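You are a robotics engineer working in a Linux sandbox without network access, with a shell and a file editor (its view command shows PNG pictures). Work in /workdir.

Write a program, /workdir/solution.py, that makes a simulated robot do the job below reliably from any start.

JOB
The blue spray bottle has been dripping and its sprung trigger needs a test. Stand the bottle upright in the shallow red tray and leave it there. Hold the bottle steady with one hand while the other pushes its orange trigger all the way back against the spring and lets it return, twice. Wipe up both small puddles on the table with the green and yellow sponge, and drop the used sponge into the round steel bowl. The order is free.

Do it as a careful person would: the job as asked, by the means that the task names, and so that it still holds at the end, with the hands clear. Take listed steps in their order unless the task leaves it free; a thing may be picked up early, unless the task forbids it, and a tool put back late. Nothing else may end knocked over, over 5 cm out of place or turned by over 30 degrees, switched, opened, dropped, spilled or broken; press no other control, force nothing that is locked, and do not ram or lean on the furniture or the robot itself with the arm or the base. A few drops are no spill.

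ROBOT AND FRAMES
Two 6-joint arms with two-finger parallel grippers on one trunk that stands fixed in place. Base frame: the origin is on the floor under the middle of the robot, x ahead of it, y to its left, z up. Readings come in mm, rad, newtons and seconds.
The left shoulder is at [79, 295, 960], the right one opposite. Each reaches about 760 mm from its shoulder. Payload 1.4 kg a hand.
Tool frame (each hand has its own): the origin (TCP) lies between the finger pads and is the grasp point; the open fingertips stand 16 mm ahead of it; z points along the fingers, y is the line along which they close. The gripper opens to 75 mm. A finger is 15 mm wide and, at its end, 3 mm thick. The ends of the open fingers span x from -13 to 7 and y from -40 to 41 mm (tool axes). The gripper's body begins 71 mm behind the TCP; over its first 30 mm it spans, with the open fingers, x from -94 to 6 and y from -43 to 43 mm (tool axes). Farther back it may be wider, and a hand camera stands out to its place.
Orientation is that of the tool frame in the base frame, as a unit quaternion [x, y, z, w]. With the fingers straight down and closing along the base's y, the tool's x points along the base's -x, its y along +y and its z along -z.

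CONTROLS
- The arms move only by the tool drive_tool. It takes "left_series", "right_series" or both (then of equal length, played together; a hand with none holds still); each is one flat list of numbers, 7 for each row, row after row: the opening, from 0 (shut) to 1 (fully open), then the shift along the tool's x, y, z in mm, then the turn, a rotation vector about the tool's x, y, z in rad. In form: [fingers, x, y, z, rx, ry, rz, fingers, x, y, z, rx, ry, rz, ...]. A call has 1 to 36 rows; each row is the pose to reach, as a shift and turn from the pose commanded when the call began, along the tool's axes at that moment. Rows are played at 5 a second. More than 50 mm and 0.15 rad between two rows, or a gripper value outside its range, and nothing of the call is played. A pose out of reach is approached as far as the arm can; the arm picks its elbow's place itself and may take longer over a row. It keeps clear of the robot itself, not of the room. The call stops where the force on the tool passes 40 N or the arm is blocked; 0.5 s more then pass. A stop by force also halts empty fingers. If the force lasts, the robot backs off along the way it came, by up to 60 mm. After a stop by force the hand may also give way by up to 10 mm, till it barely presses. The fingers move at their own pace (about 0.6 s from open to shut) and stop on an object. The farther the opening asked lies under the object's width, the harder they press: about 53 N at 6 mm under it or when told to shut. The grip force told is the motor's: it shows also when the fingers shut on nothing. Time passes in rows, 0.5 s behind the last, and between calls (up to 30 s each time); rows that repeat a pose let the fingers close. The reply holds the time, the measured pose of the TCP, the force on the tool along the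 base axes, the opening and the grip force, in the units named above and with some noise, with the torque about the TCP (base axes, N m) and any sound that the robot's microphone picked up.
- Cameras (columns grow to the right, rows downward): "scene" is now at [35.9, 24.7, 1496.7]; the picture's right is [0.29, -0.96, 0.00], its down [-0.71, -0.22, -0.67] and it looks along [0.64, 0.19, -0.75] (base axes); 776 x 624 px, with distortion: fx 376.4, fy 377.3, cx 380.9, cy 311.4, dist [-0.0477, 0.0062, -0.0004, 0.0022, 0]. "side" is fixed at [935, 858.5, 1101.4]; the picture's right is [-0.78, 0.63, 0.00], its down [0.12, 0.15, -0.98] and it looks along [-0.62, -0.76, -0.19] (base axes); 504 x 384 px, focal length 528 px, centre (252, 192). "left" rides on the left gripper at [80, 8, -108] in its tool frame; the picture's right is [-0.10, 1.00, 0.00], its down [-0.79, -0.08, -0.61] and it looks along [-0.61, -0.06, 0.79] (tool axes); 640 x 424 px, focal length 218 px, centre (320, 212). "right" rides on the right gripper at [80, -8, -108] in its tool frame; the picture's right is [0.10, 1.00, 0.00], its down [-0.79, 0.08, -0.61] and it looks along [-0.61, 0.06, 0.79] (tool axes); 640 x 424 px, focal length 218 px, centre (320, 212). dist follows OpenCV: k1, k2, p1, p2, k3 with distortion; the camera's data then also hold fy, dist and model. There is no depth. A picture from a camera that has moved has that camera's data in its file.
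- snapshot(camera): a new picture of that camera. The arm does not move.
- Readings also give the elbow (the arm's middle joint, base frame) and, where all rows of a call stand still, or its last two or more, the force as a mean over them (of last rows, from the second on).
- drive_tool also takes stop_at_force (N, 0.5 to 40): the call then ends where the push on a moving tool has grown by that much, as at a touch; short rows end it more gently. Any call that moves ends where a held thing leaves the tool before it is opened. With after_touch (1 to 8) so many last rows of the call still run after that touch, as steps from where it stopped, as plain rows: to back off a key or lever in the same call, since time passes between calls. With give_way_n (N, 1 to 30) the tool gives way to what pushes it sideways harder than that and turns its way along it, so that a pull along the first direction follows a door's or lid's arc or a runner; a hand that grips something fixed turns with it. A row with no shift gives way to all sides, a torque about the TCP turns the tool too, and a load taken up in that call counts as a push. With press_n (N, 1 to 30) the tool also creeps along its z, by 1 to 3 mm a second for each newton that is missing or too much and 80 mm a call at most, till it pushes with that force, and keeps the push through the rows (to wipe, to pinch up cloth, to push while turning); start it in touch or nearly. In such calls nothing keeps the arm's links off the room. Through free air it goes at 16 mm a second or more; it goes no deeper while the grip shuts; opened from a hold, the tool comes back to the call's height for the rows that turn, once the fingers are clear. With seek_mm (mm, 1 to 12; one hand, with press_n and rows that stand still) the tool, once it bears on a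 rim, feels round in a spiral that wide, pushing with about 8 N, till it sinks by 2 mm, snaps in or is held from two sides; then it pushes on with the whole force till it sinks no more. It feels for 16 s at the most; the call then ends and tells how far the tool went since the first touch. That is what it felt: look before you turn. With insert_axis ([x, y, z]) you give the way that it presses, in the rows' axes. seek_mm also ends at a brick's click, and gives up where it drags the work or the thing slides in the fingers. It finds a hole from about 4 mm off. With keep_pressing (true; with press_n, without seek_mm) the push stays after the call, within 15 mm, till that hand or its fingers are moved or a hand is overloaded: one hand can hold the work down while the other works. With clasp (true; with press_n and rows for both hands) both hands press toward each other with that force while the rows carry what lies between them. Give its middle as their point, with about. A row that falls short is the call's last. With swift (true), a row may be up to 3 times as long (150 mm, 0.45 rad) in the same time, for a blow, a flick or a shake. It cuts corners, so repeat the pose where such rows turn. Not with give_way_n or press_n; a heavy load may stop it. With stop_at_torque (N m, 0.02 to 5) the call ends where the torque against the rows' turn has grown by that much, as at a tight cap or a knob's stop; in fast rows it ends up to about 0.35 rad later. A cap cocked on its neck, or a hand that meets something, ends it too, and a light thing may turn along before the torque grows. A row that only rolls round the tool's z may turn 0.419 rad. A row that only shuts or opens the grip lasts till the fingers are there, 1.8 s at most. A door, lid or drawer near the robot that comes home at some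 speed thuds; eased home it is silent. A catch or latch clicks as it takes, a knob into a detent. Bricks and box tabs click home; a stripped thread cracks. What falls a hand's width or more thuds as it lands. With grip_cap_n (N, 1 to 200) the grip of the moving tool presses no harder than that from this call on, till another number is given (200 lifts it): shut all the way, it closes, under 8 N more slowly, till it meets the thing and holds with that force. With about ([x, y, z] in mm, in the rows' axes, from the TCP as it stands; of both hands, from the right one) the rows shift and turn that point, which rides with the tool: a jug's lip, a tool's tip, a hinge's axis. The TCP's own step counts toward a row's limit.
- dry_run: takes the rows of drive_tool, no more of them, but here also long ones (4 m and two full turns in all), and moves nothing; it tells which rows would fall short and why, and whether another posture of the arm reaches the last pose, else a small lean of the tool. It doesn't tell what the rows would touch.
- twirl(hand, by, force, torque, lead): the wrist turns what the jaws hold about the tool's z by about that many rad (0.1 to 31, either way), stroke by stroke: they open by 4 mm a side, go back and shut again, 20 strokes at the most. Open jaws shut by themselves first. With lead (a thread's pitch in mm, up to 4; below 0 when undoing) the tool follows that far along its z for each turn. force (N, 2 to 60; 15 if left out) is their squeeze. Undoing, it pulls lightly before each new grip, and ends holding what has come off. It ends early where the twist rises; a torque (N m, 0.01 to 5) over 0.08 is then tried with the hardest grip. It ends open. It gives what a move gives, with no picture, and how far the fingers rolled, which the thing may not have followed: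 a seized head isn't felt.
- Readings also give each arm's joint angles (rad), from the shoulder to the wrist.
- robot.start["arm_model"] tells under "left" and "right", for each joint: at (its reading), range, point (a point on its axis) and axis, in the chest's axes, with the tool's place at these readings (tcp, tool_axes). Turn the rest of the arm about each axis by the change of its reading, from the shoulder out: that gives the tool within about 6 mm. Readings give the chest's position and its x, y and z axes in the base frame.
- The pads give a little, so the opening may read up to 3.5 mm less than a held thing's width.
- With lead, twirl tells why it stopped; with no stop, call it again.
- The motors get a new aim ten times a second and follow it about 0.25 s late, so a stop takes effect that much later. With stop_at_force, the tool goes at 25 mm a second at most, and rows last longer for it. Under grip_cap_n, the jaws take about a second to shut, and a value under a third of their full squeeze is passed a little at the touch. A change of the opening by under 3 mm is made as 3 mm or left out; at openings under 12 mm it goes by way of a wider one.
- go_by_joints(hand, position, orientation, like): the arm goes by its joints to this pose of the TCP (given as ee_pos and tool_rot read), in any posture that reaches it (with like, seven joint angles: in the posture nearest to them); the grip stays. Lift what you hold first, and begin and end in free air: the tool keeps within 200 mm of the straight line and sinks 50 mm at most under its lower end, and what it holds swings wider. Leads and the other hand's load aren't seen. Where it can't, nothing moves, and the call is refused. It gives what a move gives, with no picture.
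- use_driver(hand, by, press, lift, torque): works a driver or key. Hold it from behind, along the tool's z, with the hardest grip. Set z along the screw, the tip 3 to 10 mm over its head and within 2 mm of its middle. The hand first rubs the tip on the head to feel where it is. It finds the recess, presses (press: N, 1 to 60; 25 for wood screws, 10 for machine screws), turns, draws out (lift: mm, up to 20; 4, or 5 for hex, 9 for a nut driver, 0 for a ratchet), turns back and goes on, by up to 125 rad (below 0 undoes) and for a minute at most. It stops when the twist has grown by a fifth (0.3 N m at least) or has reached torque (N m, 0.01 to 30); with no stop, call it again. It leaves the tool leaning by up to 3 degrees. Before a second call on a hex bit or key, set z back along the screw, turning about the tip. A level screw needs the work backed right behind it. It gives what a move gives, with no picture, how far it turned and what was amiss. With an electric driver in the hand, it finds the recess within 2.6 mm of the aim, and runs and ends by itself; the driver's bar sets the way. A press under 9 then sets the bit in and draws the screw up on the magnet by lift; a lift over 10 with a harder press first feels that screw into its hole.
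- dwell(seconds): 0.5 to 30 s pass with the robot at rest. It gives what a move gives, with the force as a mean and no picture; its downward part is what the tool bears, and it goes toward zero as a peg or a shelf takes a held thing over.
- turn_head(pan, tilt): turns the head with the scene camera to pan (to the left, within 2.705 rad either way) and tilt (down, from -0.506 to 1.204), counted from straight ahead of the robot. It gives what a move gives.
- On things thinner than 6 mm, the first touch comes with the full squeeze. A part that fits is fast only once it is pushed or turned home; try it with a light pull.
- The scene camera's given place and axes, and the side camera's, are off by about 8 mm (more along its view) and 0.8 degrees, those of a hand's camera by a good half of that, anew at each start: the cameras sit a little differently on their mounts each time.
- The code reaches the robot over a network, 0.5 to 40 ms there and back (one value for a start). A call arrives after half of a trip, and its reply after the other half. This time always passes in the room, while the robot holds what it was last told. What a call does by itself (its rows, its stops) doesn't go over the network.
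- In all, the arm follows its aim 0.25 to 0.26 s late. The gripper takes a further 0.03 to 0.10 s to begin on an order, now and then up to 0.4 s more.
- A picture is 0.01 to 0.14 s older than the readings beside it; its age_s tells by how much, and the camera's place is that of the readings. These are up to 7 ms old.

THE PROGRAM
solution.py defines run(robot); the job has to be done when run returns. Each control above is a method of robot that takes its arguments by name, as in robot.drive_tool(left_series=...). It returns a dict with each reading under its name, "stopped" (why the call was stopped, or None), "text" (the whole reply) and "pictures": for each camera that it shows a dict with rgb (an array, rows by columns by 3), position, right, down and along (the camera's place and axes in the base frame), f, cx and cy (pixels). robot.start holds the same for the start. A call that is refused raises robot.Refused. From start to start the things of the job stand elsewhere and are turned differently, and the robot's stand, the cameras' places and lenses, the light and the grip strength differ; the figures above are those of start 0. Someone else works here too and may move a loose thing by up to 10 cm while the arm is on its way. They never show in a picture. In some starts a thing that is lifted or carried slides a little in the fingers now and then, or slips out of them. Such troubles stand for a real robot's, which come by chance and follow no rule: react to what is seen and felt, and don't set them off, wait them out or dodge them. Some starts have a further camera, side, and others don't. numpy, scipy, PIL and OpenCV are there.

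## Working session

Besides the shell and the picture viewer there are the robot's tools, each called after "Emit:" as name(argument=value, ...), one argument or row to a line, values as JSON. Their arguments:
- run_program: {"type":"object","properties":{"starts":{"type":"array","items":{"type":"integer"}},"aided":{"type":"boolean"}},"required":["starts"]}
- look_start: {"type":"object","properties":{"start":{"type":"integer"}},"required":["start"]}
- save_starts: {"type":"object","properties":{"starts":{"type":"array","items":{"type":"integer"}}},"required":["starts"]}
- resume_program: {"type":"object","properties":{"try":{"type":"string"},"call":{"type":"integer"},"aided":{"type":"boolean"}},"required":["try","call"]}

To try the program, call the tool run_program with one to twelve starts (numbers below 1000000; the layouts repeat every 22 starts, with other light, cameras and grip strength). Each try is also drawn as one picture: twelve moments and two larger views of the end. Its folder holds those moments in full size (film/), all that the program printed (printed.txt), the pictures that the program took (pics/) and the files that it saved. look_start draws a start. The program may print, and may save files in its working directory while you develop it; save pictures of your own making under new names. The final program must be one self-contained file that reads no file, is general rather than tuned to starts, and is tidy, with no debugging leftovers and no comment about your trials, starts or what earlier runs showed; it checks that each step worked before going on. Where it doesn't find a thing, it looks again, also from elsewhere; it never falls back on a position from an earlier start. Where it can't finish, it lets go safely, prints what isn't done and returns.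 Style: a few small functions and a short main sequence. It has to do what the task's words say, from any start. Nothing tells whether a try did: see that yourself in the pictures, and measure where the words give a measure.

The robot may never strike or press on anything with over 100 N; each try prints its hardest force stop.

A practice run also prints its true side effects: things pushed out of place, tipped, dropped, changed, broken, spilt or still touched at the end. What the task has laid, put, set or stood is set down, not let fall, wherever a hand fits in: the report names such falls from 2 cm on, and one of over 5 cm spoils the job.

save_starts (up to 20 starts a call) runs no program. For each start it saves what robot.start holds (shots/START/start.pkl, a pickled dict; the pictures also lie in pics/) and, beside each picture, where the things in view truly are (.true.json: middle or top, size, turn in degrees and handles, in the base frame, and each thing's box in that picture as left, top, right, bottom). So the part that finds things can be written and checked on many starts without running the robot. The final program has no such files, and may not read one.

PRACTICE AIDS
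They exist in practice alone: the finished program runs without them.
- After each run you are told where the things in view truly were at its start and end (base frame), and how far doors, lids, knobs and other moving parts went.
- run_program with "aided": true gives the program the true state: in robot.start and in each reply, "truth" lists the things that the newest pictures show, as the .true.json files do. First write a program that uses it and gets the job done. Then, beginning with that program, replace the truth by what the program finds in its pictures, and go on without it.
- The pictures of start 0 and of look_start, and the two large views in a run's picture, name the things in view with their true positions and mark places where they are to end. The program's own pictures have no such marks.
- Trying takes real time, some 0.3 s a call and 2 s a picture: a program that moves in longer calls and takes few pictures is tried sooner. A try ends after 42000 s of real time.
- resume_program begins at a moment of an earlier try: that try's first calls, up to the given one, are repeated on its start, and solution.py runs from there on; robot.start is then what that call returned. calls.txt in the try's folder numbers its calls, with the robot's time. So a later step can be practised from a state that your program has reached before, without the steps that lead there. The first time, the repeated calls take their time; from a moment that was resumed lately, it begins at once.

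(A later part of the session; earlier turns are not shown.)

View /workdir/v/g0.png

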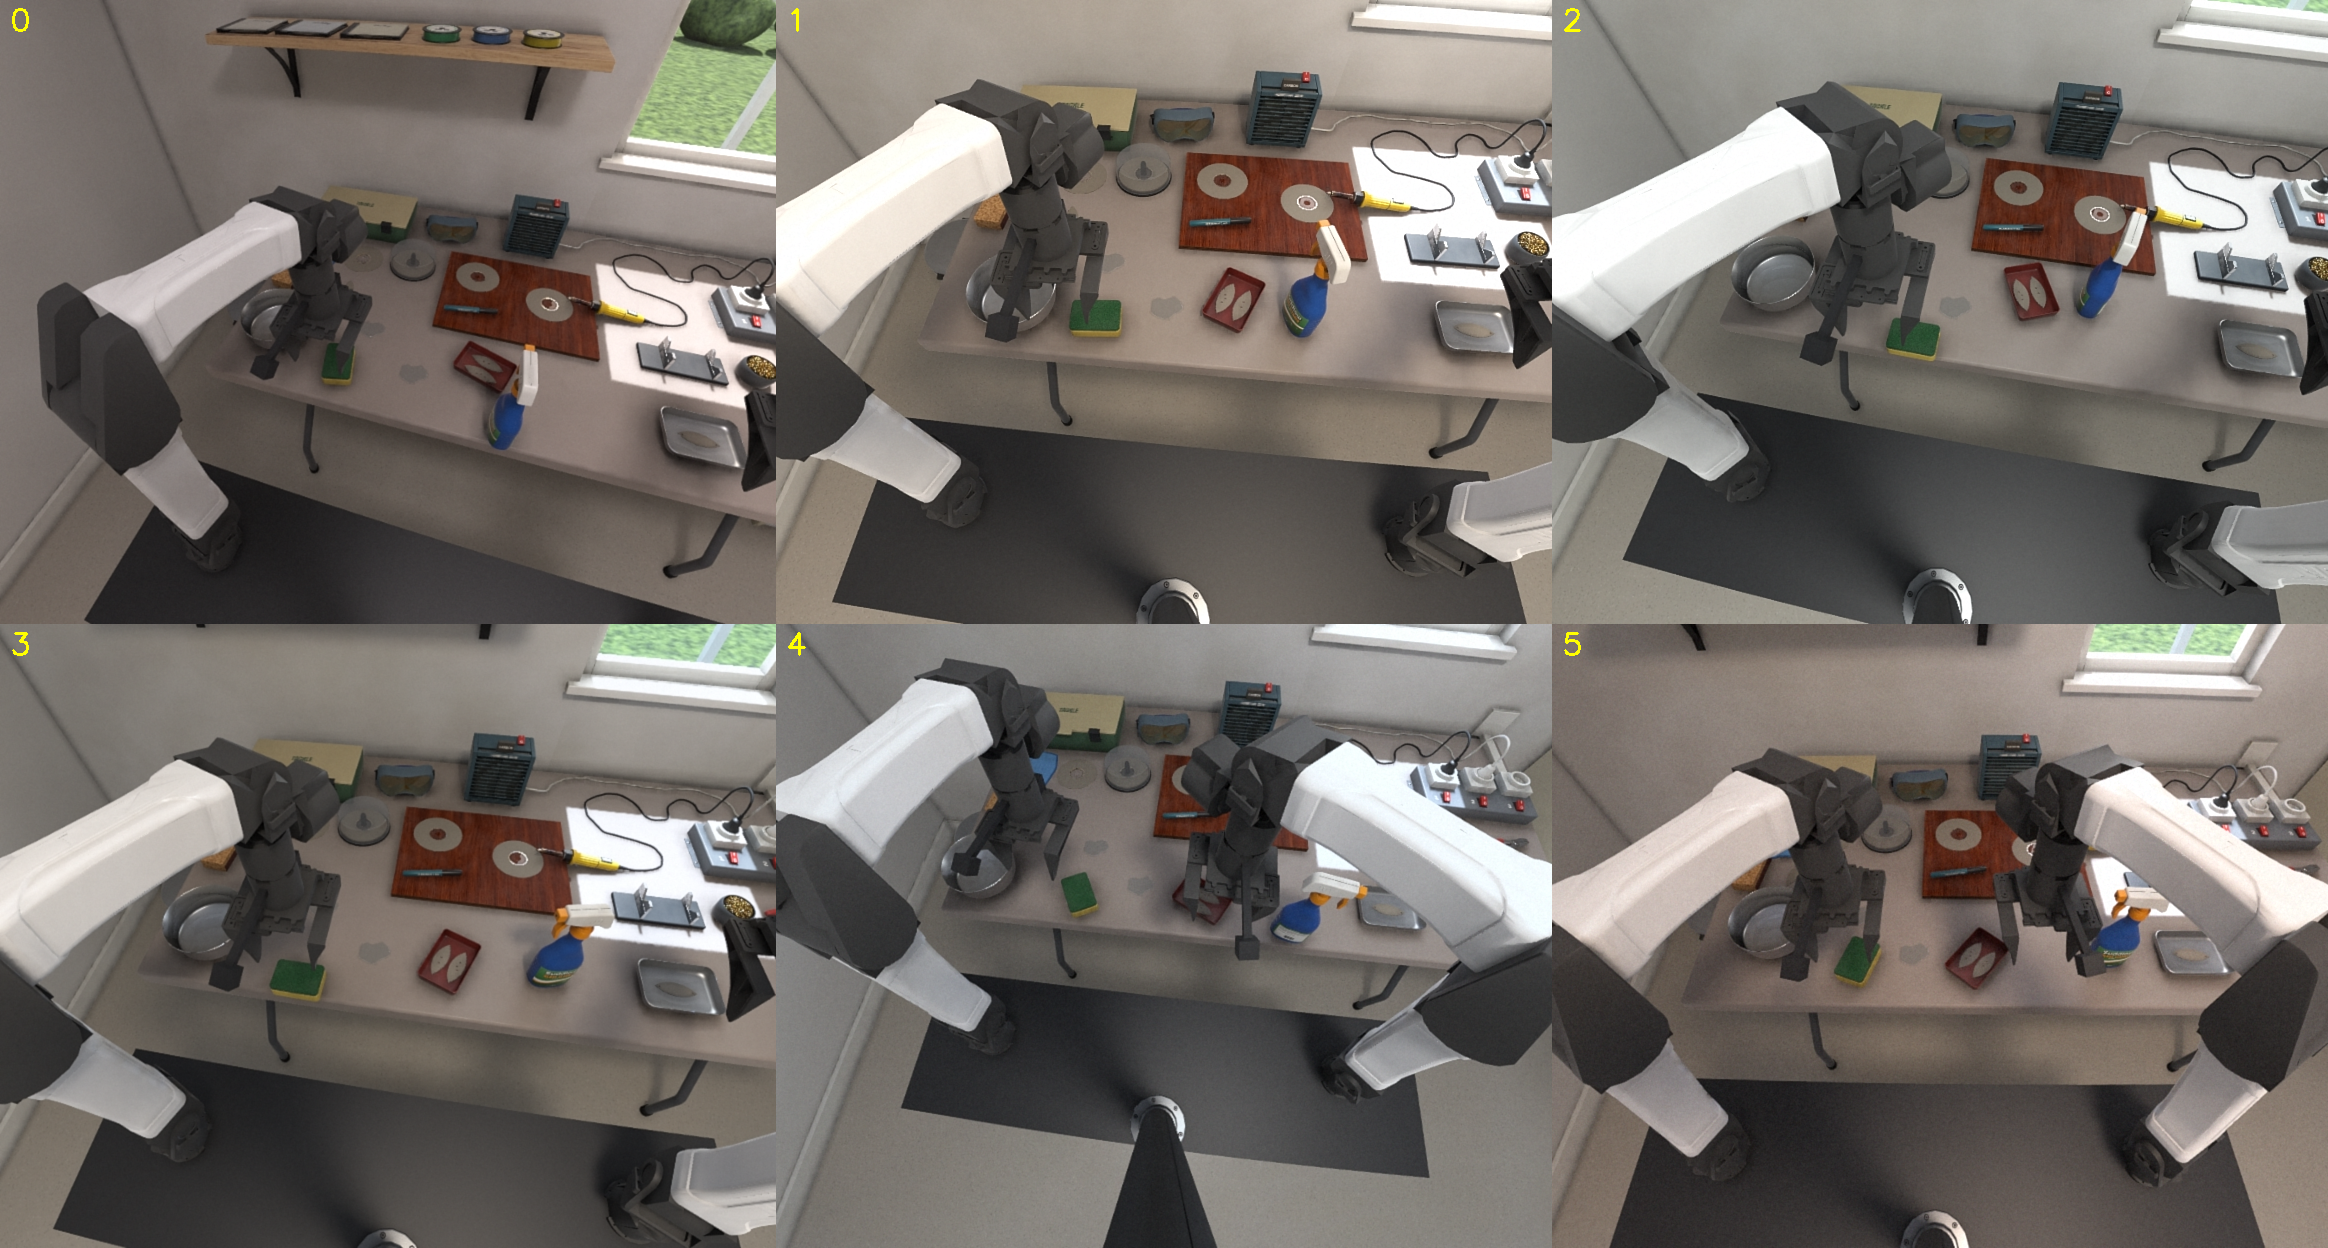

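```bash
cd /workdir; cat > truthlib.py <<'E'
import pickle, json, numpy as np
def load(i):
    s=pickle.load(open(f'/workdir/shots/{i}/start.pkl','rb'))
    T={}
    for c in s['pictures']:
        for t in json.load(open(f'/workdir/shots/{i}/pics/000_{c}.true.json'))['things']: T[t['name']]=t
    return s,T
E
python3 -c "
from truthlib import *
for i in range(40):
    s,T=load(i)
    b=T['spray bottle'];t=T['red scrap tray'];sp=T.get('sponge');bo=T.get('rinse bowl')
    c=np.array(sp['corners']); e1=c[1]-c[0]; e2=c[2]-c[1]; e=e1 if np.hypot(*e1[:2])>np.hypot(*e2[:2]) else e2
    print(i,'side' in s['pictures'],'bot',b['centre'][:2],'noz',(b['yaw']+360)%360-180,b['size'],b['foot_top_z'][0],'tray',t['centre'][:2],t['yaw']%180,'sp',sp['centre'],round(np.degrees(np.arctan2(e[1],e[0]))%180),'bowl',bo['centre'][:2])
"
```

```text
0 True bot [420.0, -103.0] noz 3.0 [99.0, 52.0, 225.0] 760.0 tray [555.0, -55.0] 70.0 sp [469.0, 268.0, 776.0] 12 bowl [536.0, 453.0]
1 True bot [453.0, -205.0] noz 16.0 [99.0, 52.0, 225.0] 760.0 tray [473.0, -83.0] 156.0 sp [405.0, 180.0, 776.0] 94 bowl [435.0, 344.0]
2 True bot [516.0, -228.0] noz -16.0 [99.0, 52.0, 225.0] 760.0 tray [507.0, -100.0] 21.0 sp [356.0, 116.0, 776.0] 89 bowl [442.0, 424.0]
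3 True bot [443.0, -241.0] noz 104.0 [99.0, 52.0, 225.0] 760.0 tray [445.0, -55.0] 157.0 sp [358.0, 232.0, 776.0] 89 bowl [446.0, 446.0]
4 True bot [364.0, -263.0] noz -104.0 [99.0, 52.0, 225.0] 760.0 tray [423.0, -53.0] 62.0 sp [400.0, 237.0, 776.0] 27 bowl [438.0, 485.0]
5 True bot [444.0, -352.0] noz 90.0 [99.0, 52.0, 225.0] 760.0 tray [435.0, -86.0] 141.0 sp [422.0, 163.0, 776.0] 161 bowl [501.0, 357.0]
6 True bot [368.0, -321.0] noz -93.0 [99.0, 52.0, 225.0] 760.0 tray [373.0, -153.0] 162.0 sp [388.0, 119.0, 776.0] 90 bowl [410.0, 340.0]
7 True bot [452.0, -404.0] noz -90.0 [99.0, 52.0, 225.0] 760.0 tray [496.0, -139.0] 99.0 sp [455.0, 145.0, 776.0] 4 bowl [479.0, 317.0]
8 True bot [440.0, -346.0] noz -114.0 [99.0, 52.0, 225.0] 760.0 tray [410.0, -84.0] 169.0 sp [389.0, 169.0, 776.0] 77 bowl [454.0, 399.0]
9 True bot [501.0, -222.0] noz -109.0 [99.0, 52.0, 225.0] 760.0 tray [385.0, -79.0] 15.0 sp [393.0, 215.0, 776.0] 179 bowl [446.0, 374.0]
10 True bot [462.0, -340.0] noz -179.0 [99.0, 52.0, 225.0] 760.0 tray [417.0, -115.0] 31.0 sp [393.0, 173.0, 776.0] 6 bowl [408.0, 343.0]
11 True bot [434.0, -348.0] noz 167.0 [99.0, 52.0, 225.0] 760.0 tray [391.0, -81.0] 85.0 sp [445.0, 199.0, 776.0] 103 bowl [459.0, 372.0]
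12 True bot [470.0, -283.0] noz -83.0 [99.0, 52.0, 225.0] 760.0 tray [529.0, -93.0] 76.0 sp [373.0, 183.0, 776.0] 170 bowl [469.0, 407.0]
13 True bot [452.0, -385.0] noz 149.0 [99.0, 52.0, 225.0] 760.0 tray [497.0, -189.0] 122.0 sp [373.0, 118.0, 776.0] 169 bowl [427.0, 381.0]
14 True bot [469.0, -279.0] noz -178.0 [99.0, 52.0, 225.0] 760.0 tray [572.0, -72.0] 86.0 sp [420.0, 203.0, 776.0] 65 bowl [460.0, 445.0]
15 True bot [403.0, -262.0] noz -143.0 [99.0, 52.0, 225.0] 760.0 tray [438.0, -123.0] 48.0 sp [428.0, 154.0, 776.0] 179 bowl [489.0, 387.0]
16 True bot [473.0, -350.0] noz -156.0 [99.0, 52.0, 225.0] 760.0 tray [415.0, -42.0] 75.0 sp [415.0, 197.0, 776.0] 179 bowl [466.0, 429.0]
17 True bot [537.0, -362.0] noz -152.0 [99.0, 52.0, 225.0] 760.0 tray [463.0, -90.0] 41.0 sp [420.0, 218.0, 776.0] 24 bowl [461.0, 433.0]
18 True bot [407.0, -364.0] noz 77.0 [99.0, 52.0, 225.0] 760.0 tray [460.0, -197.0] 108.0 sp [317.0, 162.0, 776.0] 87 bowl [435.0, 378.0]
19 True bot [464.0, -419.0] noz -120.0 [99.0, 52.0, 225.0] 760.0 tray [547.0, -185.0] 31.0 sp [473.0, 81.0, 776.0] 43 bowl [521.0, 329.0]
20 True bot [513.0, -359.0] noz -180.0 [99.0, 52.0, 225.0] 760.0 tray [488.0, -134.0] 20.0 sp [444.0, 143.0, 776.0] 96 bowl [423.0, 363.0]
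21 True bot [482.0, -333.0] noz 94.0 [99.0, 52.0, 225.0] 760.0 tray [506.0, -119.0] 14.0 sp [375.0, 177.0, 776.0] 48 bowl [477.0, 359.0]
22 True bot [420.0, -103.0] noz 3.0 [99.0, 52.0, 225.0] 760.0 tray [555.0, -55.0] 70.0 sp [469.0, 268.0, 776.0] 12 bowl [536.0, 453.0]
23 True bot [453.0, -205.0] noz 16.0 [99.0, 52.0, 225.0] 760.0 tray [473.0, -83.0] 156.0 sp [405.0, 180.0, 776.0] 94 bowl [435.0, 344.0]
24 True bot [516.0, -228.0] noz -16.0 [99.0, 52.0, 225.0] 760.0 tray [507.0, -100.0] 21.0 sp [356.0, 116.0, 776.0] 89 bowl [442.0, 424.0]
25 True bot [443.0, -241.0] noz 104.0 [99.0, 52.0, 225.0] 760.0 tray [445.0, -55.0] 157.0 sp [358.0, 232.0, 776.0] 89 bowl [446.0, 446.0]
26 True bot [364.0, -263.0] noz -104.0 [99.0, 52.0, 225.0] 760.0 tray [423.0, -53.0] 62.0 sp [400.0, 237.0, 776.0] 27 bowl [438.0, 485.0]
27 True bot [444.0, -352.0] noz 90.0 [99.0, 52.0, 225.0] 760.0 tray [435.0, -86.0] 141.0 sp [422.0, 163.0, 776.0] 161 bowl [501.0, 357.0]
28 True bot [368.0, -321.0] noz -93.0 [99.0, 52.0, 225.0] 760.0 tray [373.0, -153.0] 162.0 sp [388.0, 119.0, 776.0] 90 bowl [410.0, 340.0]
29 True bot [452.0, -404.0] noz -90.0 [99.0, 52.0, 225.0] 760.0 tray [496.0, -139.0] 99.0 sp [455.0, 145.0, 776.0] 4 bowl [479.0, 317.0]
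30 True bot [440.0, -346.0] noz -114.0 [99.0, 52.0, 225.0] 760.0 tray [410.0, -84.0] 169.0 sp [389.0, 169.0, 776.0] 78 bowl [454.0, 399.0]
31 True bot [501.0, -222.0] noz -109.0 [99.0, 52.0, 225.0] 760.0 tray [385.0, -79.0] 15.0 sp [393.0, 215.0, 776.0] 179 bowl [446.0, 374.0]
32 True bot [461.0, -340.0] noz -179.0 [99.0, 52.0, 225.0] 760.0 tray [417.0, -115.0] 31.0 sp [393.0, 173.0, 776.0] 6 bowl [408.0, 343.0]
33 True bot [434.0, -348.0] noz 167.0 [99.0, 52.0, 225.0] 760.0 tray [391.0, -81.0] 85.0 sp [445.0, 199.0, 776.0] 103 bowl [459.0, 372.0]
34 True bot [470.0, -282.0] noz -83.0 [99.0, 52.0, 225.0] 760.0 tray [529.0, -93.0] 76.0 sp [373.0, 183.0, 776.0] 170 bowl [469.0, 407.0]
35 True bot [452.0, -385.0] noz 149.0 [99.0, 52.0, 225.0] 760.0 tray [497.0, -189.0] 122.0 sp [373.0, 118.0, 776.0] 169 bowl [427.0, 381.0]
36 True bot [469.0, -279.0] noz -178.0 [99.0, 52.0, 225.0] 760.0 tray [572.0, -72.0] 86.0 sp [420.0, 203.0, 776.0] 65 bowl [460.0, 445.0]
37 True bot [403.0, -262.0] noz -143.0 [99.0, 52.0, 225.0] 760.0 tray [438.0, -123.0] 48.0 sp [428.0, 154.0, 776.0] 179 bowl [489.0, 387.0]
38 True bot [473.0, -350.0] noz -156.0 [99.0, 52.0, 225.0] 760.0 tray [415.0, -42.0] 75.0 sp [415.0, 197.0, 776.0] 179 bowl [466.0, 429.0]
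39 True bot [538.0, -362.0] noz -152.0 [99.0, 52.0, 225.0] 760.0 tray [463.0, -90.0] 41.0 sp [420.0, 218.0, 776.0] 24 bowl [461.0, 433.0]
```

```bash
cd /workdir; python3 -c "
from truthlib import *
import cv2
ims=[]
for i in [0,1,2,3,10,14,15,4]:
    s,T=load(i)
    t={x['name']:x for x in json.load(open(f'shots/{i}/pics/000_side.true.json'))['things']}
    if 'spray bottle' not in t: continue
    b=t['spray bottle']['box']
    cx,cy=(b[0]+b[2])//2,(b[1]+b[3])//2
    im=s['pictures']['side']['rgb'][:,:,::-1]
    im=cv2.copyMakeBorder(im,100,100,100,100,0)[cy+100-70:cy+100+70,cx+100-50:cx+100+50]
    ims.append(cv2.resize(im,None,fx=4,fy=4,interpolation=cv2.INTER_CUBIC))
    print(i,s['pictures']['side']['position'])
while len(ims)<8: ims.append(ims[0]*0)
cv2.imwrite('v/b.png',np.vstack([np.hstack(ims[:4]),np.hstack(ims[4:])]))
s,T=load(0)
cv2.imwrite('v/s0.png',cv2.resize(s['pictures']['side']['rgb'][:,:,::-1],None,fx=3,fy=3,interpolation=cv2.INTER_CUBIC))
cv2.imwrite('v/r0.png',cv2.resize(s['pictures']['right']['rgb'][:,:,::-1],None,fx=2,fy=2,interpolation=cv2.INTER_CUBIC))
"
```

```text
0 [ 935.   858.5 1101.4]
1 [ 341.3  886.3 1089.3]
2 [1023.5 -544.7 1283.8]
3 [ 977.1 -538.9 1328.4]
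10 [1030.4 -578.9 1142.9]
14 [-520.5  882.7 1365. ]
15 [ 932.4  739.1 1159.5]
4 [1032.4 -435.6 1163. ]
```

View /workdir/v/b.png

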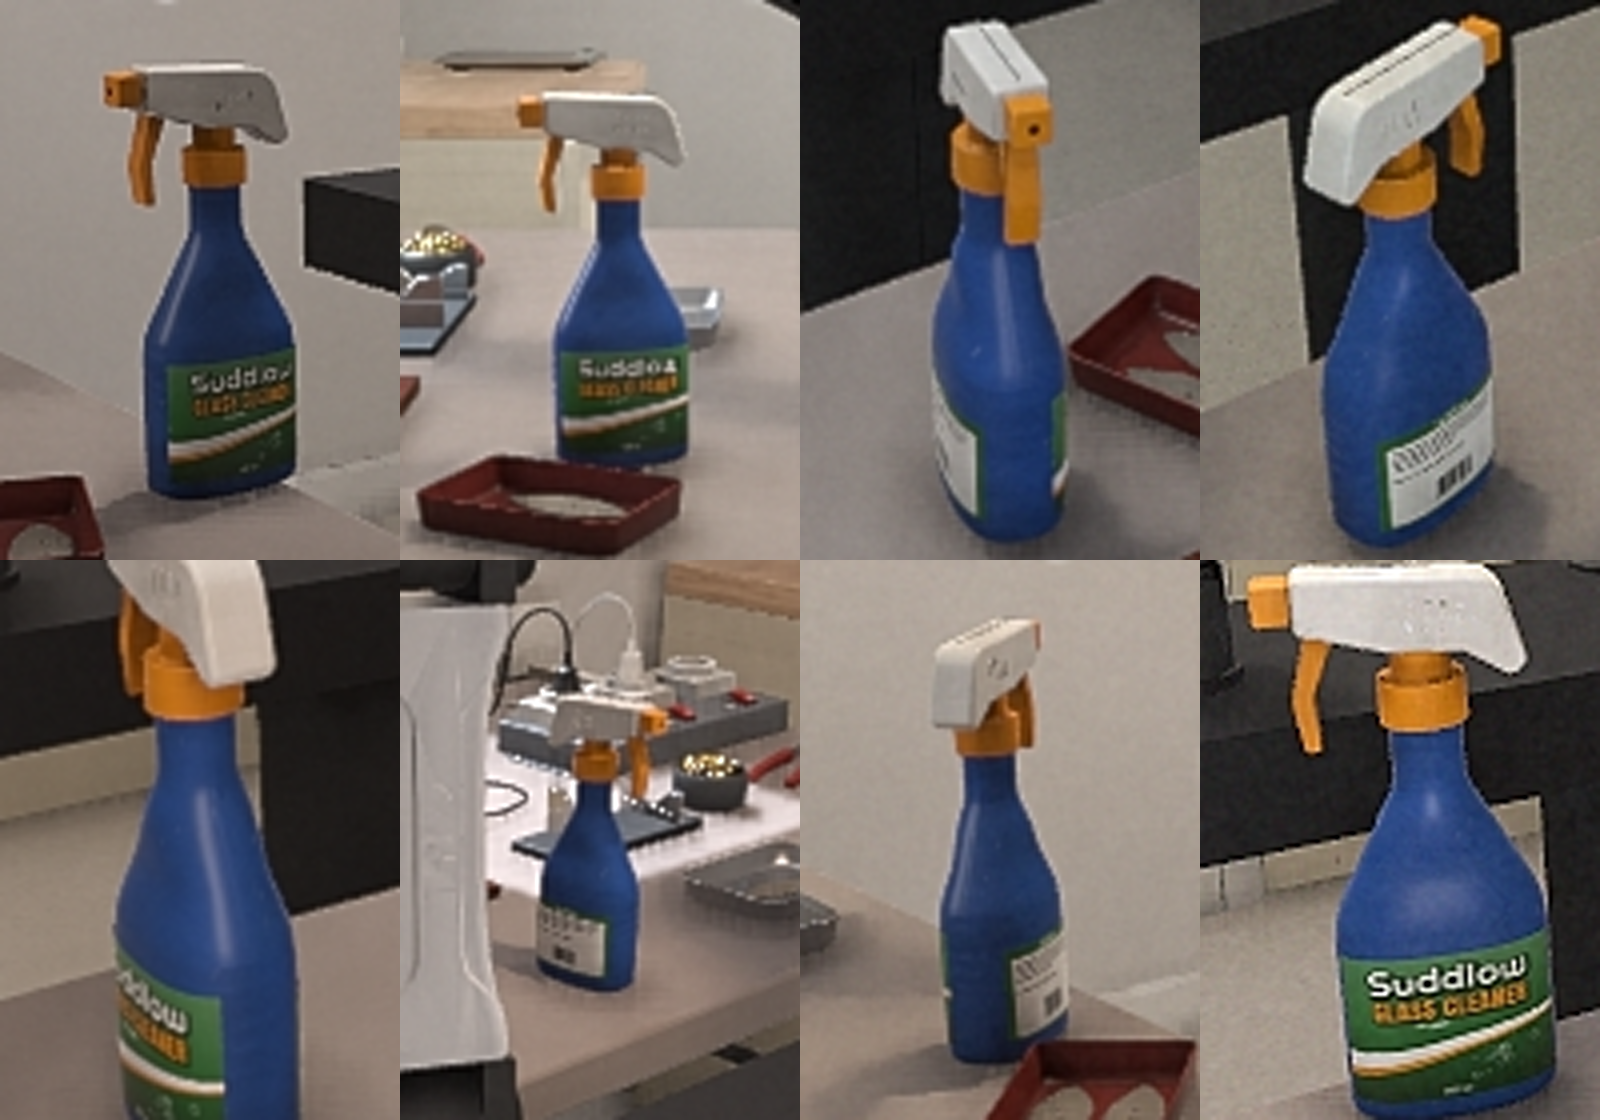

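View /workdir/v/s0.png

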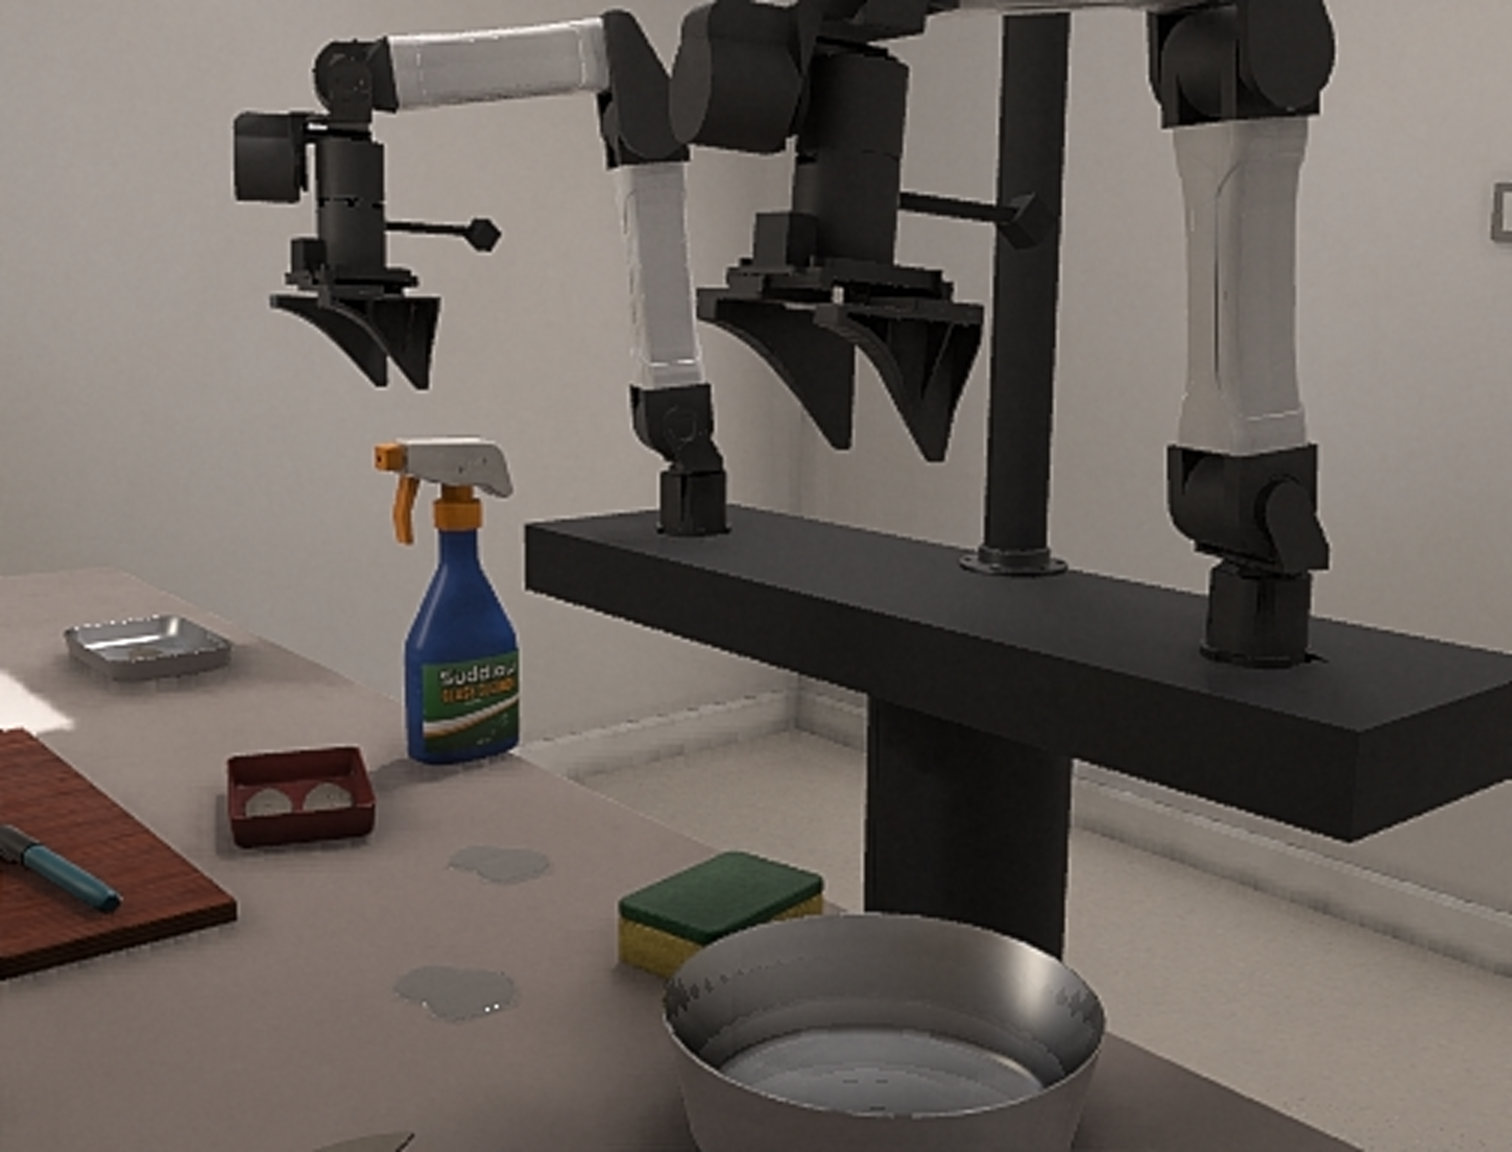

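View /workdir/v/r0.png

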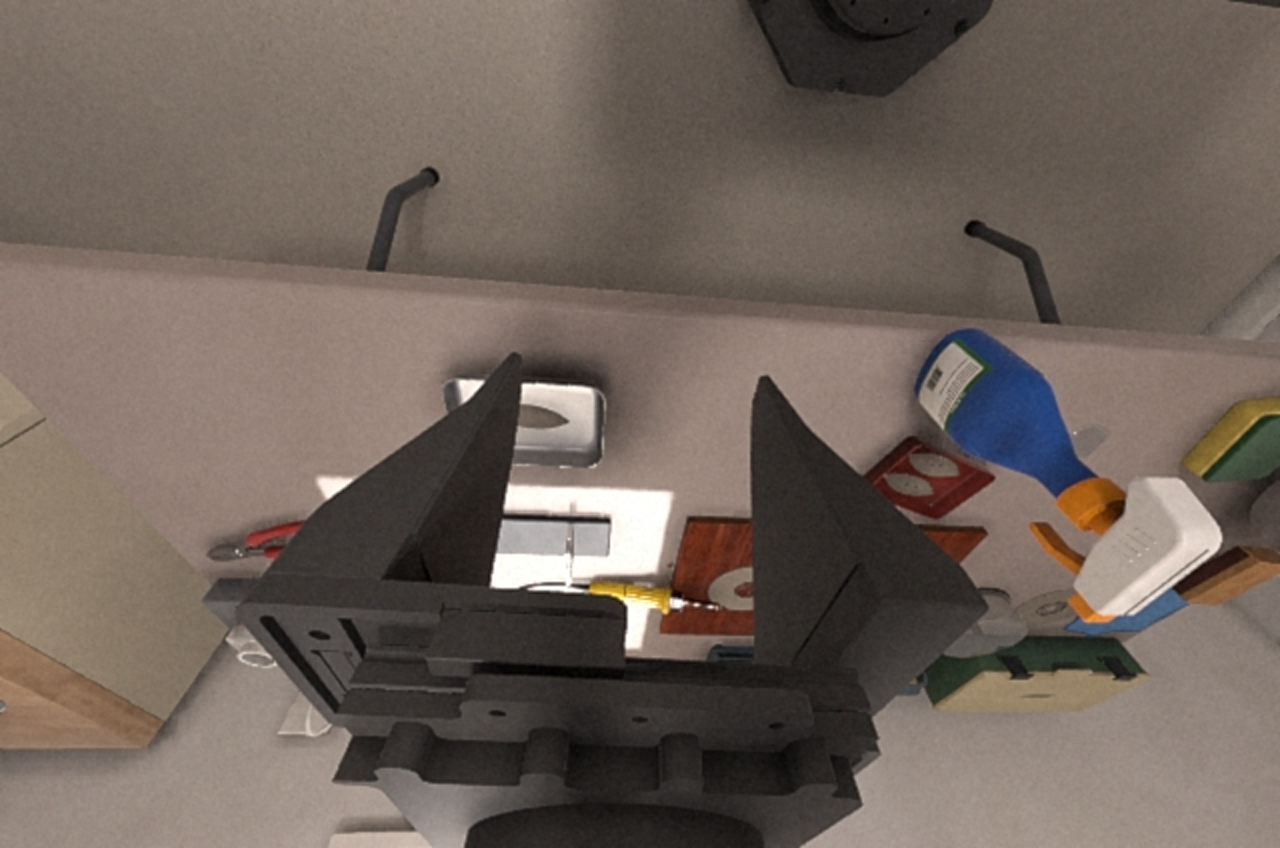

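```bash
cd /workdir; cat > kin.py <<'E'
import numpy as np
from scipy.spatial.transform import Rotation as Rot
from scipy.optimize import least_squares
def rodr(a,t):
    K=np.array([[0,-a[2],a[1]],[a[2],0,-a[0]],[-a[1],a[0],0]])
    return np.eye(3)+np.sin(t)*K+(1-np.cos(t))*K@K
class Arm:
    def __init__(s,start,hand):
        m=start['arm_model'][hand]; k=[0,1,3,4,5,6]
        s.at=np.array(m['at'])[k]; s.rng=np.array(m['range'])[k]
        s.pt=np.array(m['point'])[k]+start['chest position']; s.ax=np.array(m['axis'])[k]
        s.ax/=np.linalg.norm(s.ax,axis=1)[:,None]
        s.p0=np.array(m['tcp'])+start['chest position']; s.R0=Rot.from_matrix(np.array(m['tool_axes']).T).as_matrix()
    def fk(s,q,full=False):
        R=np.eye(3);t=np.zeros(3);P=[];A=[]
        for i in range(6):
            P.append(R@s.pt[i]+t);A.append(R@s.ax[i])
            r=rodr(s.ax[i],q[i]-s.at[i]); t=t+R@(s.pt[i]-r@s.pt[i]); R=R@r
        p=R@s.p0+t;Rt=R@s.R0
        return (p,Rt,np.array(P),np.array(A)) if full else (p,Rt)
    def ik(s,p,R,q0=None,margin=0.0,it=40):
        q=(s.at if q0 is None else q0).copy()
        lo,hi=s.rng[:,0]+margin,s.rng[:,1]-margin
        for _ in range(it):
            pc,Rc,P,A=s.fk(q,True)
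            e=np.r_[p-pc,200*Rot.from_matrix(R@Rc.T).as_rotvec()]
            if np.linalg.norm(e)<0.3: break
            J=np.vstack([np.cross(A,pc-P).T,200*A.T])
            d=np.linalg.solve(J.T@J+100*np.eye(6),J.T@e)
            d*=min(1,0.4/np.abs(d).max())
            q=np.clip(q+d,lo,hi)
        return q,np.linalg.norm(e)
E
python3 -c "
from kin import *
from truthlib import *
s,T=load(0)
for h in ['left','right']:
    a=Arm(s,h)
    q=np.array([0,0,np.pi/2,0,np.pi/2,0.])
    p,R,P,A=a.fk(q,True)
    print(h,p.round(1),R.round(3),P.round(1),A.round(3),sep='\n')
"
```

```text
left
[ 565.4  300.  1240. ]
[[-0.  0.  1.]
 [-0.  1. -0.]
 [-1. -0. -0.]]
[[  60.1  300.   919.1]
 [  80.1  300.   960. ]
 [  80.1  300.  1224. ]
 [ 325.1  300.  1284. ]
 [ 399.1  300.  1323.5]
 [ 434.4  300.  1284. ]]
[[ 0.  0. -1.]
 [ 0.  1.  0.]
 [ 0.  1. -0.]
 [ 0.  1. -0.]
 [ 0. -0.  1.]
 [-1.  0.  0.]]
right
[ 565.4 -300.  1239.9]
[[ 0.  0.  1.]
 [ 0.  1. -0.]
 [-1.  0.  0.]]
[[  60.1 -300.   919.1]
 [  80.1 -300.   960. ]
 [  80.1 -299.9 1224. ]
 [ 325.1 -299.9 1284. ]
 [ 399.1 -300.  1323.5]
 [ 434.4 -300.  1284. ]]
[[ 0.  0.  1.]
 [ 0.  1.  0.]
 [ 0.  1. -0.]
 [ 0.  1.  0.]
 [ 0. -0. -1.]
 [ 1. -0.  0.]]
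```

```bash
cd /workdir; cat > feas.py <<'E'
from kin import *
from truthlib import *
s,T=load(0); a=Arm(s,'right')
def frame(z,y):
    z=np.array(z,float);y=np.array(y,float); return np.c_[np.cross(y,z),y,z]
def grasp(xy,yaw,beta,sgn,z):
    u=np.array([np.cos(yaw),np.sin(yaw),0]);v=np.array([-u[1],u[0],0])
    zt=np.cos(beta)*np.array([0,0,-1.])+np.sin(beta)*u
    return np.r_[xy,z],frame(zt,sgn*v)
def ok(p,R):
    for q6 in (0,1.5,-1.5):
        q0=np.array([np.arctan2(p[1]+300,p[0]-60),.5,1.6,1.0,1.57,q6])
        q,e=a.ik(p,R,q0,0.04,25)
        if e<1: return True
    return False
for i in range(22):
    s,T=load(i); b=T['spray bottle'];t=T['red scrap tray']
    yaw=np.radians(b['yaw']+180); ty=np.radians(t['yaw'])
    out=[];pk=[]
    for beta in range(-60,61,15):
      for sgn in (1,-1):
        be=np.radians(beta)
        if not all(ok(*grasp(b['centre'][:2],yaw,be,sgn,z)) for z in (968,1003)): continue
        pk.append((beta,sgn))
        for fl in (0,np.pi):
            if all(ok(*grasp(t['centre'][:2],ty+fl,be,sgn,z)) for z in (970,1003)): out.append((beta,sgn,round((np.degrees(ty+fl)+180)%360-180)))
    print(i,b['centre'][:2],round(np.degrees(yaw)),t['centre'][:2],'pick',pk,'both',out)
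E
time python3 feas.py
```

```text
0 [420.0, -103.0] 3 [555.0, -55.0] pick [(15, 1), (30, 1), (45, 1), (60, 1)] both [(45, 1, 70), (60, 1, 70)]
1 [453.0, -205.0] 16 [473.0, -83.0] pick [(15, 1), (30, 1), (45, 1), (60, 1)] both [(30, 1, -24), (45, 1, -24), (60, 1, -24)]
2 [516.0, -228.0] 344 [507.0, -100.0] pick [(30, 1), (45, 1), (60, 1)] both [(30, 1, 21), (45, 1, 21), (60, 1, 21)]
3 [443.0, -241.0] 104 [445.0, -55.0] pick [(-30, 1), (-15, 1)] both [(-30, 1, 157), (-15, 1, 157)]
4 [364.0, -263.0] 256 [423.0, -53.0] pick [(-60, 1), (-60, -1), (-45, 1), (-45, -1), (-30, 1), (-30, -1), (-15, 1), (-15, -1), (0, 1), (0, -1)] both [(-60, -1, -118), (-45, -1, -118), (-30, -1, -118), (-15, -1, -118)]
5 [444.0, -352.0] 90 [435.0, -86.0] pick [(-45, 1), (-30, 1), (-15, 1)] both [(-45, 1, 141), (-30, 1, 141), (-15, 1, 141)]
6 [368.0, -321.0] 267 [373.0, -153.0] pick [(-30, 1), (-15, 1), (-15, -1), (0, 1), (0, -1), (15, 1), (15, -1), (30, 1), (30, -1)] both [(-15, -1, 162), (15, 1, -18), (30, 1, -18)]
7 [452.0, -404.0] 270 [496.0, -139.0] pick [(15, -1), (30, 1), (30, -1), (45, 1), (45, -1), (60, 1), (60, -1)] both []
8 [440.0, -346.0] 246 [410.0, -84.0] pick [(-60, 1), (-60, -1), (-45, 1), (-45, -1), (-30, 1), (-30, -1), (-15, 1), (-15, -1), (0, 1)] both [(-60, -1, 169), (-45, -1, 169), (-30, -1, 169), (-15, -1, 169)]
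9 [501.0, -222.0] 251 [385.0, -79.0] pick [(-60, 1), (-60, -1), (-45, 1), (-45, -1), (-30, 1), (-30, -1), (-15, 1)] both [(-60, -1, -165), (-45, -1, -165), (-30, -1, -165)]
10 [462.0, -340.0] 181 [417.0, -115.0] pick [(-60, -1), (-45, -1), (-30, -1), (-15, -1)] both [(-60, -1, -149), (-45, -1, -149), (-30, -1, -149), (-15, -1, -149)]
11 [434.0, -348.0] 167 [391.0, -81.0] pick [(-60, -1), (-45, -1), (-30, -1), (-15, -1)] both [(-60, -1, -95), (-45, -1, -95), (-30, -1, -95), (-15, -1, -95)]
12 [470.0, -283.0] 277 [529.0, -93.0] pick [] both []
13 [452.0, -385.0] 149 [497.0, -189.0] pick [(-60, -1), (-45, -1), (-30, -1), (-15, -1)] both [(-60, -1, 122), (-45, -1, 122)]
14 [469.0, -279.0] 182 [572.0, -72.0] pick [(-60, -1), (-45, -1), (-30, -1), (-15, -1)] both [(-60, -1, -94)]
15 [403.0, -262.0] 217 [438.0, -123.0] pick [(-60, -1), (-45, -1), (-30, -1), (-15, -1)] both [(-60, -1, -132), (-45, -1, -132), (-30, -1, -132), (-15, -1, -132)]
16 [473.0, -350.0] 204 [415.0, -42.0] pick [(-60, -1), (-45, -1), (-30, -1), (-15, -1)] both [(-60, -1, -105), (-45, -1, -105), (-30, -1, -105), (-15, -1, -105)]
17 [537.0, -362.0] 208 [463.0, -90.0] pick [(-60, -1), (-45, -1), (-30, -1)] both [(-60, -1, -139), (-45, -1, -139), (-30, -1, -139)]
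18 [407.0, -364.0] 77 [460.0, -197.0] pick [(-15, 1), (-15, -1), (0, 1), (0, -1), (15, 1), (15, -1), (30, -1)] both []
19 [464.0, -419.0] 240 [547.0, -185.0] pick [(-60, 1), (-60, -1), (-45, 1), (-45, -1), (-30, 1), (-30, -1), (-15, 1)] both [(-60, -1, -149), (-45, -1, -149), (-30, -1, -149)]
20 [513.0, -359.0] 180 [488.0, -134.0] pick [(-60, -1), (-45, -1), (-30, -1), (-15, -1)] both [(-60, -1, -160), (-45, -1, -160), (-30, -1, -160), (-15, -1, -160)]
21 [482.0, -333.0] 94 [506.0, -119.0] pick [] both []
real	0m9.131s
user	0m7.750s
sys	0m0.143s
```

```bash
cd /workdir; cat > base.py <<'E'
import numpy as np, cv2, pickle
from scipy.spatial.transform import Rotation
from scipy.optimize import least_squares
np.set_printoptions(precision=1, suppress=True, linewidth=200)
def rot(v): return cv2.Rodrigues(np.asarray(v,float))[0]
def rotvec(R): return Rotation.from_matrix(R).as_rotvec()
UP=np.array([0,0,1.])
def flat(a): return np.array([np.cos(a),np.sin(a),0])
def tool(heading,lean,roll=0):
    return rot(UP*heading)@rot([0,np.pi-lean,0])@rot([0,0,roll])
LOG=[]
class Arm:
    def __init__(s,robot,hand,state):
        s.robot,s.hand,s.state=robot,hand,state
        st=robot.start
        m=st['arm_model'][hand]; k=[0,1,3,4,5,6]; s.k=k
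        s.at=np.array(m['at'])[k]; s.rng=np.array(m['range'])[k]
        s.pt=np.array(m['point'])[k]+st['chest position']; s.ax=np.array(m['axis'])[k]
        s.ax/=np.linalg.norm(s.ax,axis=1)[:,None]
        s.p0=np.array(m['tcp'])+st['chest position']; s.R0=Rotation.from_matrix(np.array(m['tool_axes']).T).as_matrix()
        s.open=1.0
    def get(s,k): return np.array(s.state[s.hand+'_'+k])
    @property
    def p(s): return s.get('ee_pos')
    @property
    def R(s): return Rotation.from_quat(s.get('tool_rot')).as_matrix()
    @property
    def q(s): return s.get('joint angles')[s.k]
    def fk(s,q,full=False):
        R=np.eye(3);t=np.zeros(3);P=[];A=[]
        for i in range(6):
            P.append(R@s.pt[i]+t);A.append(R@s.ax[i])
            r=rot(s.ax[i]*(q[i]-s.at[i])); t=t+R@(s.pt[i]-r@s.pt[i]); R=R@r
        p=R@s.p0+t;Rt=R@s.R0
        return (p,Rt,np.array(P),np.array(A)) if full else (p,Rt)
    def ik(s,p,R,q0=None,margin=0.03,it=60):
        q=(s.at if q0 is None else q0).copy()
        lo,hi=s.rng[:,0]+margin,s.rng[:,1]-margin
        for _ in range(it):
            pc,Rc,P,A=s.fk(q,True)
            e=np.r_[p-pc,200*rotvec(R@Rc.T)]
            if np.linalg.norm(e)<0.3: break
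            J=np.vstack([np.cross(A,pc-P).T,200*A.T])
            d=np.linalg.solve(J.T@J+100*np.eye(6),J.T@e)
            d*=min(1,0.4/np.abs(d).max())
            q=np.clip(q+d,lo,hi)
        return q,np.linalg.norm(e)
    def play(s,poses,p0,R0,**kw):
        for i in range(0,len(poses),36):
            ch=poses[i:i+36]
            rows=[np.r_[s.open,R0.T@(p-p0),rotvec(R0.T@R)] for p,R in ch]
            r=s.robot.drive_tool(**{s.hand+'_series':[float(x) for x in np.ravel(rows)]},**kw)
            s.state.update(r); p0,R0=ch[-1]
            if r['stopped']: print('STOP',r['stopped']); return r
        return r
    def line(s,p,R=None,step=30,**kw):
        p0,R0=s.p,s.R; R=R0 if R is None else R; p=np.array(p,float)
        w=rotvec(R@R0.T); n=int(max(np.linalg.norm(p-p0)/step,np.linalg.norm(w)/0.12))+1
        return s.play([(p0+(p-p0)*t,rot(w*t)@R0) for t in np.arange(1,n+1)/n],p0,R0,**kw)
    def swing(s,p,R):
        q0=s.q; q1,e=s.ik(np.array(p,float),R)
        if e>1: print('IK fail',p,e)
        n=4
        while True:
            P=[s.fk(q0+(q1-q0)*t) for t in np.arange(n+1)/n]
            if all(np.linalg.norm(a[0]-b[0])<40 and np.linalg.norm(rotvec(a[1].T@b[1]))<0.14 for a,b in zip(P,P[1:])): break
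            n+=1
        return s.play(P[1:],*P[0])
    def settle(s,p,R,n=2):
        for _ in range(n):
            e=np.array(p)-s.p; w=np.degrees(rotvec(R@s.R.T))
            print('   err',e,w,'F',s.get('ft_force'))
            if np.linalg.norm(e)<1.5 and np.linalg.norm(w)<1: break
            s.line(p,R)
    def grip(s,v,**kw):
        s.open=v; return s.play([(s.p,s.R)],s.p,s.R,**kw)
def snap(robot,state,cam,tag=''):
    r=robot.snapshot(camera=cam); state.update(r)
    LOG.append(dict(tag=tag,cam=cam,r=r)); return r['pictures'][cam]
def save(): pickle.dump(LOG,open('log.pkl','wb'))
E
cat > e1.py <<'E'
def run(robot):
    st=dict(robot.start); L=Arm(robot,'left',st); Rr=Arm(robot,'right',st)
    print(robot.start.get('truth'))
    r=L.swing([200,420,1015],tool(0.6,0)); print(r['text']); print(r.keys(), list(r['pictures']))
    Rr.swing([200,-420,1015],tool(-0.6,0))
    r=robot.turn_head(pan=0,tilt=1.0); print(r['text'],list(r['pictures']))
    snap(robot,st,'scene','park')
    for p,R in [([420,200,960],tool(0,0)),([450,200,880],tool(0,0)),([450,200,880],tool(1.2,0)),([450,200,880],tool(-1.2,0)),([560,200,880],tool(0,0.4)),([450,100,930],tool(-0.8,1.0))]:
        L.swing(p,R); L.settle(p,R,4); snap(robot,st,'left',str(p))
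    snap(robot,st,'scene','x'); snap(robot,st,'side','x')
    save()
E
cat base.py e1.py > solution.py
```

```text
(no output)
```

Emit:
run_program(
  starts=[3],
  aided=true,
)

```text
start 3: the program ran to its end; ended at 28 s after 28 calls; force stops 0; side effects: sponge was laid on the spill, not wiped over it; picture: runs/003_start3/film.png
truly, at the start (base frame, mm): spray bottle middle [443.0, -241.0, 872.0], turned -76.0 degrees; red scrap tray middle [445.0, -55.0, 771.0], turned -23.0 degrees; glass cleaner bottle trigger middle [436.0, -211.0, 940.0], turned to -0.0 degrees (shut 0.0, open 20.0); sponge middle [358.0, 232.0, 776.0]; rinse bowl middle [446.0, 446.0, 791.0], turned -47.0 degrees; steel dish middle [450.0, -500.0, 771.0], turned -90.0 degrees; pierced flasher leaf middle [451.0, -500.0, 765.0], turned -88.0 degrees; spoilt leaf middle [452.0, -38.0, 765.0], turned 171.0 degrees; spoilt leaf middle [438.0, -71.0, 765.0], turned -15.0 degrees; iron stand middle [645.0, -505.0, 787.0], turned -90.0 degrees
truly, at the end (base frame, mm): spray bottle middle [443.0, -241.0, 872.0], turned -76.0 degrees; red scrap tray middle [445.0, -55.0, 771.0], turned -23.0 degrees; glass cleaner bottle trigger middle [436.0, -211.0, 940.0], turned to -0.0 degrees (shut 0.0, open 20.0); sponge middle [358.0, 232.0, 776.0]; rinse bowl middle [446.0, 446.0, 791.0], turned -47.0 degrees; spoilt leaf middle [452.0, -38.0, 765.0], turned 171.0 degrees; spoilt leaf middle [438.0, -71.0, 765.0], turned -15.0 degrees; marker pen middle [666.0, 6.0, 779.0], turned -169.0 degrees; marker cap middle [675.0, -46.0, 780.0], turned -169.0 degrees; rough flasher leaf middle [665.0, 334.0, 761.0], turned -70.0 degrees; steel dish middle [450.0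, -500.0, 771.0], turned -90.0 degrees; pierced flasher leaf middle [451.0, -500.0, 765.0], turned -88.0 degrees; spindle cover middle [815.0, 185.0, 788.0], turned -90.0 degrees; green disc middle [805.0, -5.0, 773.0], turned -78.0 degrees; teak board middle [750.0, -115.0, 766.0], turned -90.0 degrees; spare disc middle [815.0, 185.0, 771.0], turned -16.0 degrees
truly, parts that move: glass cleaner bottle trigger turns from 0 (shut) to 20 (open) degrees: -0 at the start, -0 to -0 on the way, -0 at the end
2]
right_wrist_torque: [0.04, 0.0, -0.03]
right_gripper_width: 74.9
right_gripper_force: 0.1
right_joint angles: [-0.452, 0.103, 0.0, 1.593, 1.442, 1.578, -0.45]
right_elbow: [101.9, -321.1, 1223.0]
left joints allow a turn about the tool's z of: [1.92, -2.269]
chest position: [-0.1, 0.1, 960.0]
chest axes: [[1.0, 0.0, 0.0], [0.0, 1.0, 0.0], [0.0, 0.0, 1.0]]
head pan, tilt: [0.162, 0.997]
dict_keys(['stopped', 'text', 'time_s', 'left_ee_pos', 'left_tool_rot', 'left_ft_force', 'left_wrist_torque', 'left_gripper_width', 'left_gripper_force', 'left_joint angles', 'left_elbow', 'right_ee_pos', 'right_tool_rot', 'right_ft_force', 'right_wrist_torque', 'right_gripper_width', 'right_gripper_force', 'right_joint angles', 'right_elbow', "left joints allow a turn about the tool's z of", 'chest position', 'chest axes', 'head pan, tilt', 'truth', 'pictures']) []
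time_s: 4.8
left_ee_pos: [202.3, 420.5, 1014.2]
left_tool_rot: [-0.298, 0.955, 0.002, 0.0]
left_ft_force: [2.1, 0.4, 1.5]
left_wrist_torque: [0.0, 0.04, 0.05]
left_gripper_width: 74.9
left_gripper_force: 0.2
left_joint angles: [-0.682, -0.152, 0.0, 1.829, 1.463, 1.574, -0.077]
left_elbow: [44.0, 286.9, 1221.0]
right_ee_pos: [202.2, -421.6, 1015.6]
right_tool_rot: [0.291, 0.957, -0.002, 0.001]
right_ft_force: [2.6, 0.0, 0.8]
right_wrist_torque: [0.01, 0.0, 0.0]
right_gripper_width: 74.9
right_gripper_force: 0.0
right_joint angles: [-0.682, -0.152, 0.0, 1.824, 1.466, 1.574, -0.091]
right_elbow: [44.9, -287.1, 1220.9]
chest position: [-0.1, 0.1, 960.0]
chest axes: [[1.0, 0.0, 0.0], [0.0, 1.0, 0.0], [0.0, 0.0, 1.0]]
head pan, tilt: [0.0, 1.0] []
   err [ 5.5  1.5 -4.6] [0.3 0.2 0.3] F [-2.2  0.5 -1.3]
   err [0.  1.6 0.8] [ 0.2 -0.2  0. ] F [ 0.1 -0.1  0.7]
   err [-0.7  0.7  0.4] [ 0.  -0.1  0. ] F [-3.8  0.1 -1.6]
   err [-2.9  0.7 -4. ] [ 0.1  0.9 -0.1] F [ 4.9 -1.7  1.5]
   err [-0.8 -0.6  0. ] [-0.1  0.1 -0.2] F [-4.2  0.8  1.6]
   err [ 3.6 -1.5  9.8] [-0.5 -1.6  0.5] F [-2.7 -0.4 -1.2]
   err [ 0.7 -1.   2. ] [-0.3 -0.2 -0.1] F [ 2.2 -0.7 -0.9]
   err [ 1.  -0.4  1.6] [-0.2 -0.3  0.1] F [ 0.4  0.6 -2.2]
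   err [-1.3 -0.2 -1.9] [-0.1  0.3 -0.2] F [ 0.6 -0.1 -0.9]
   err [-1.7 -0.5 -6.7] [ 0.8  1.1 -0.3] F [ 4.4 -1.2  0.5]
   err [1.  0.8 0.3] [ 0.1 -0.3  0.1] F [0.  0.8 0.4]
   err [3.6 3.3 0.5] [-0.5 -0.5  1.2] F [-9.   2.3 -0.9]
   err [-0.4 -0.3 -0.3] [ 0.1  0.2 -0.1] F [-5.8  0.  -0.9]
   err [-5.5 -1.4  6.4] [-0.2 -0.8 -1.2] F [ 5.  -1.7  0.9]
   err [-0.1 -1.2  0.6] [ 0.1  0.1 -0.1] F [ 4.9 -0.8  0.1]
```

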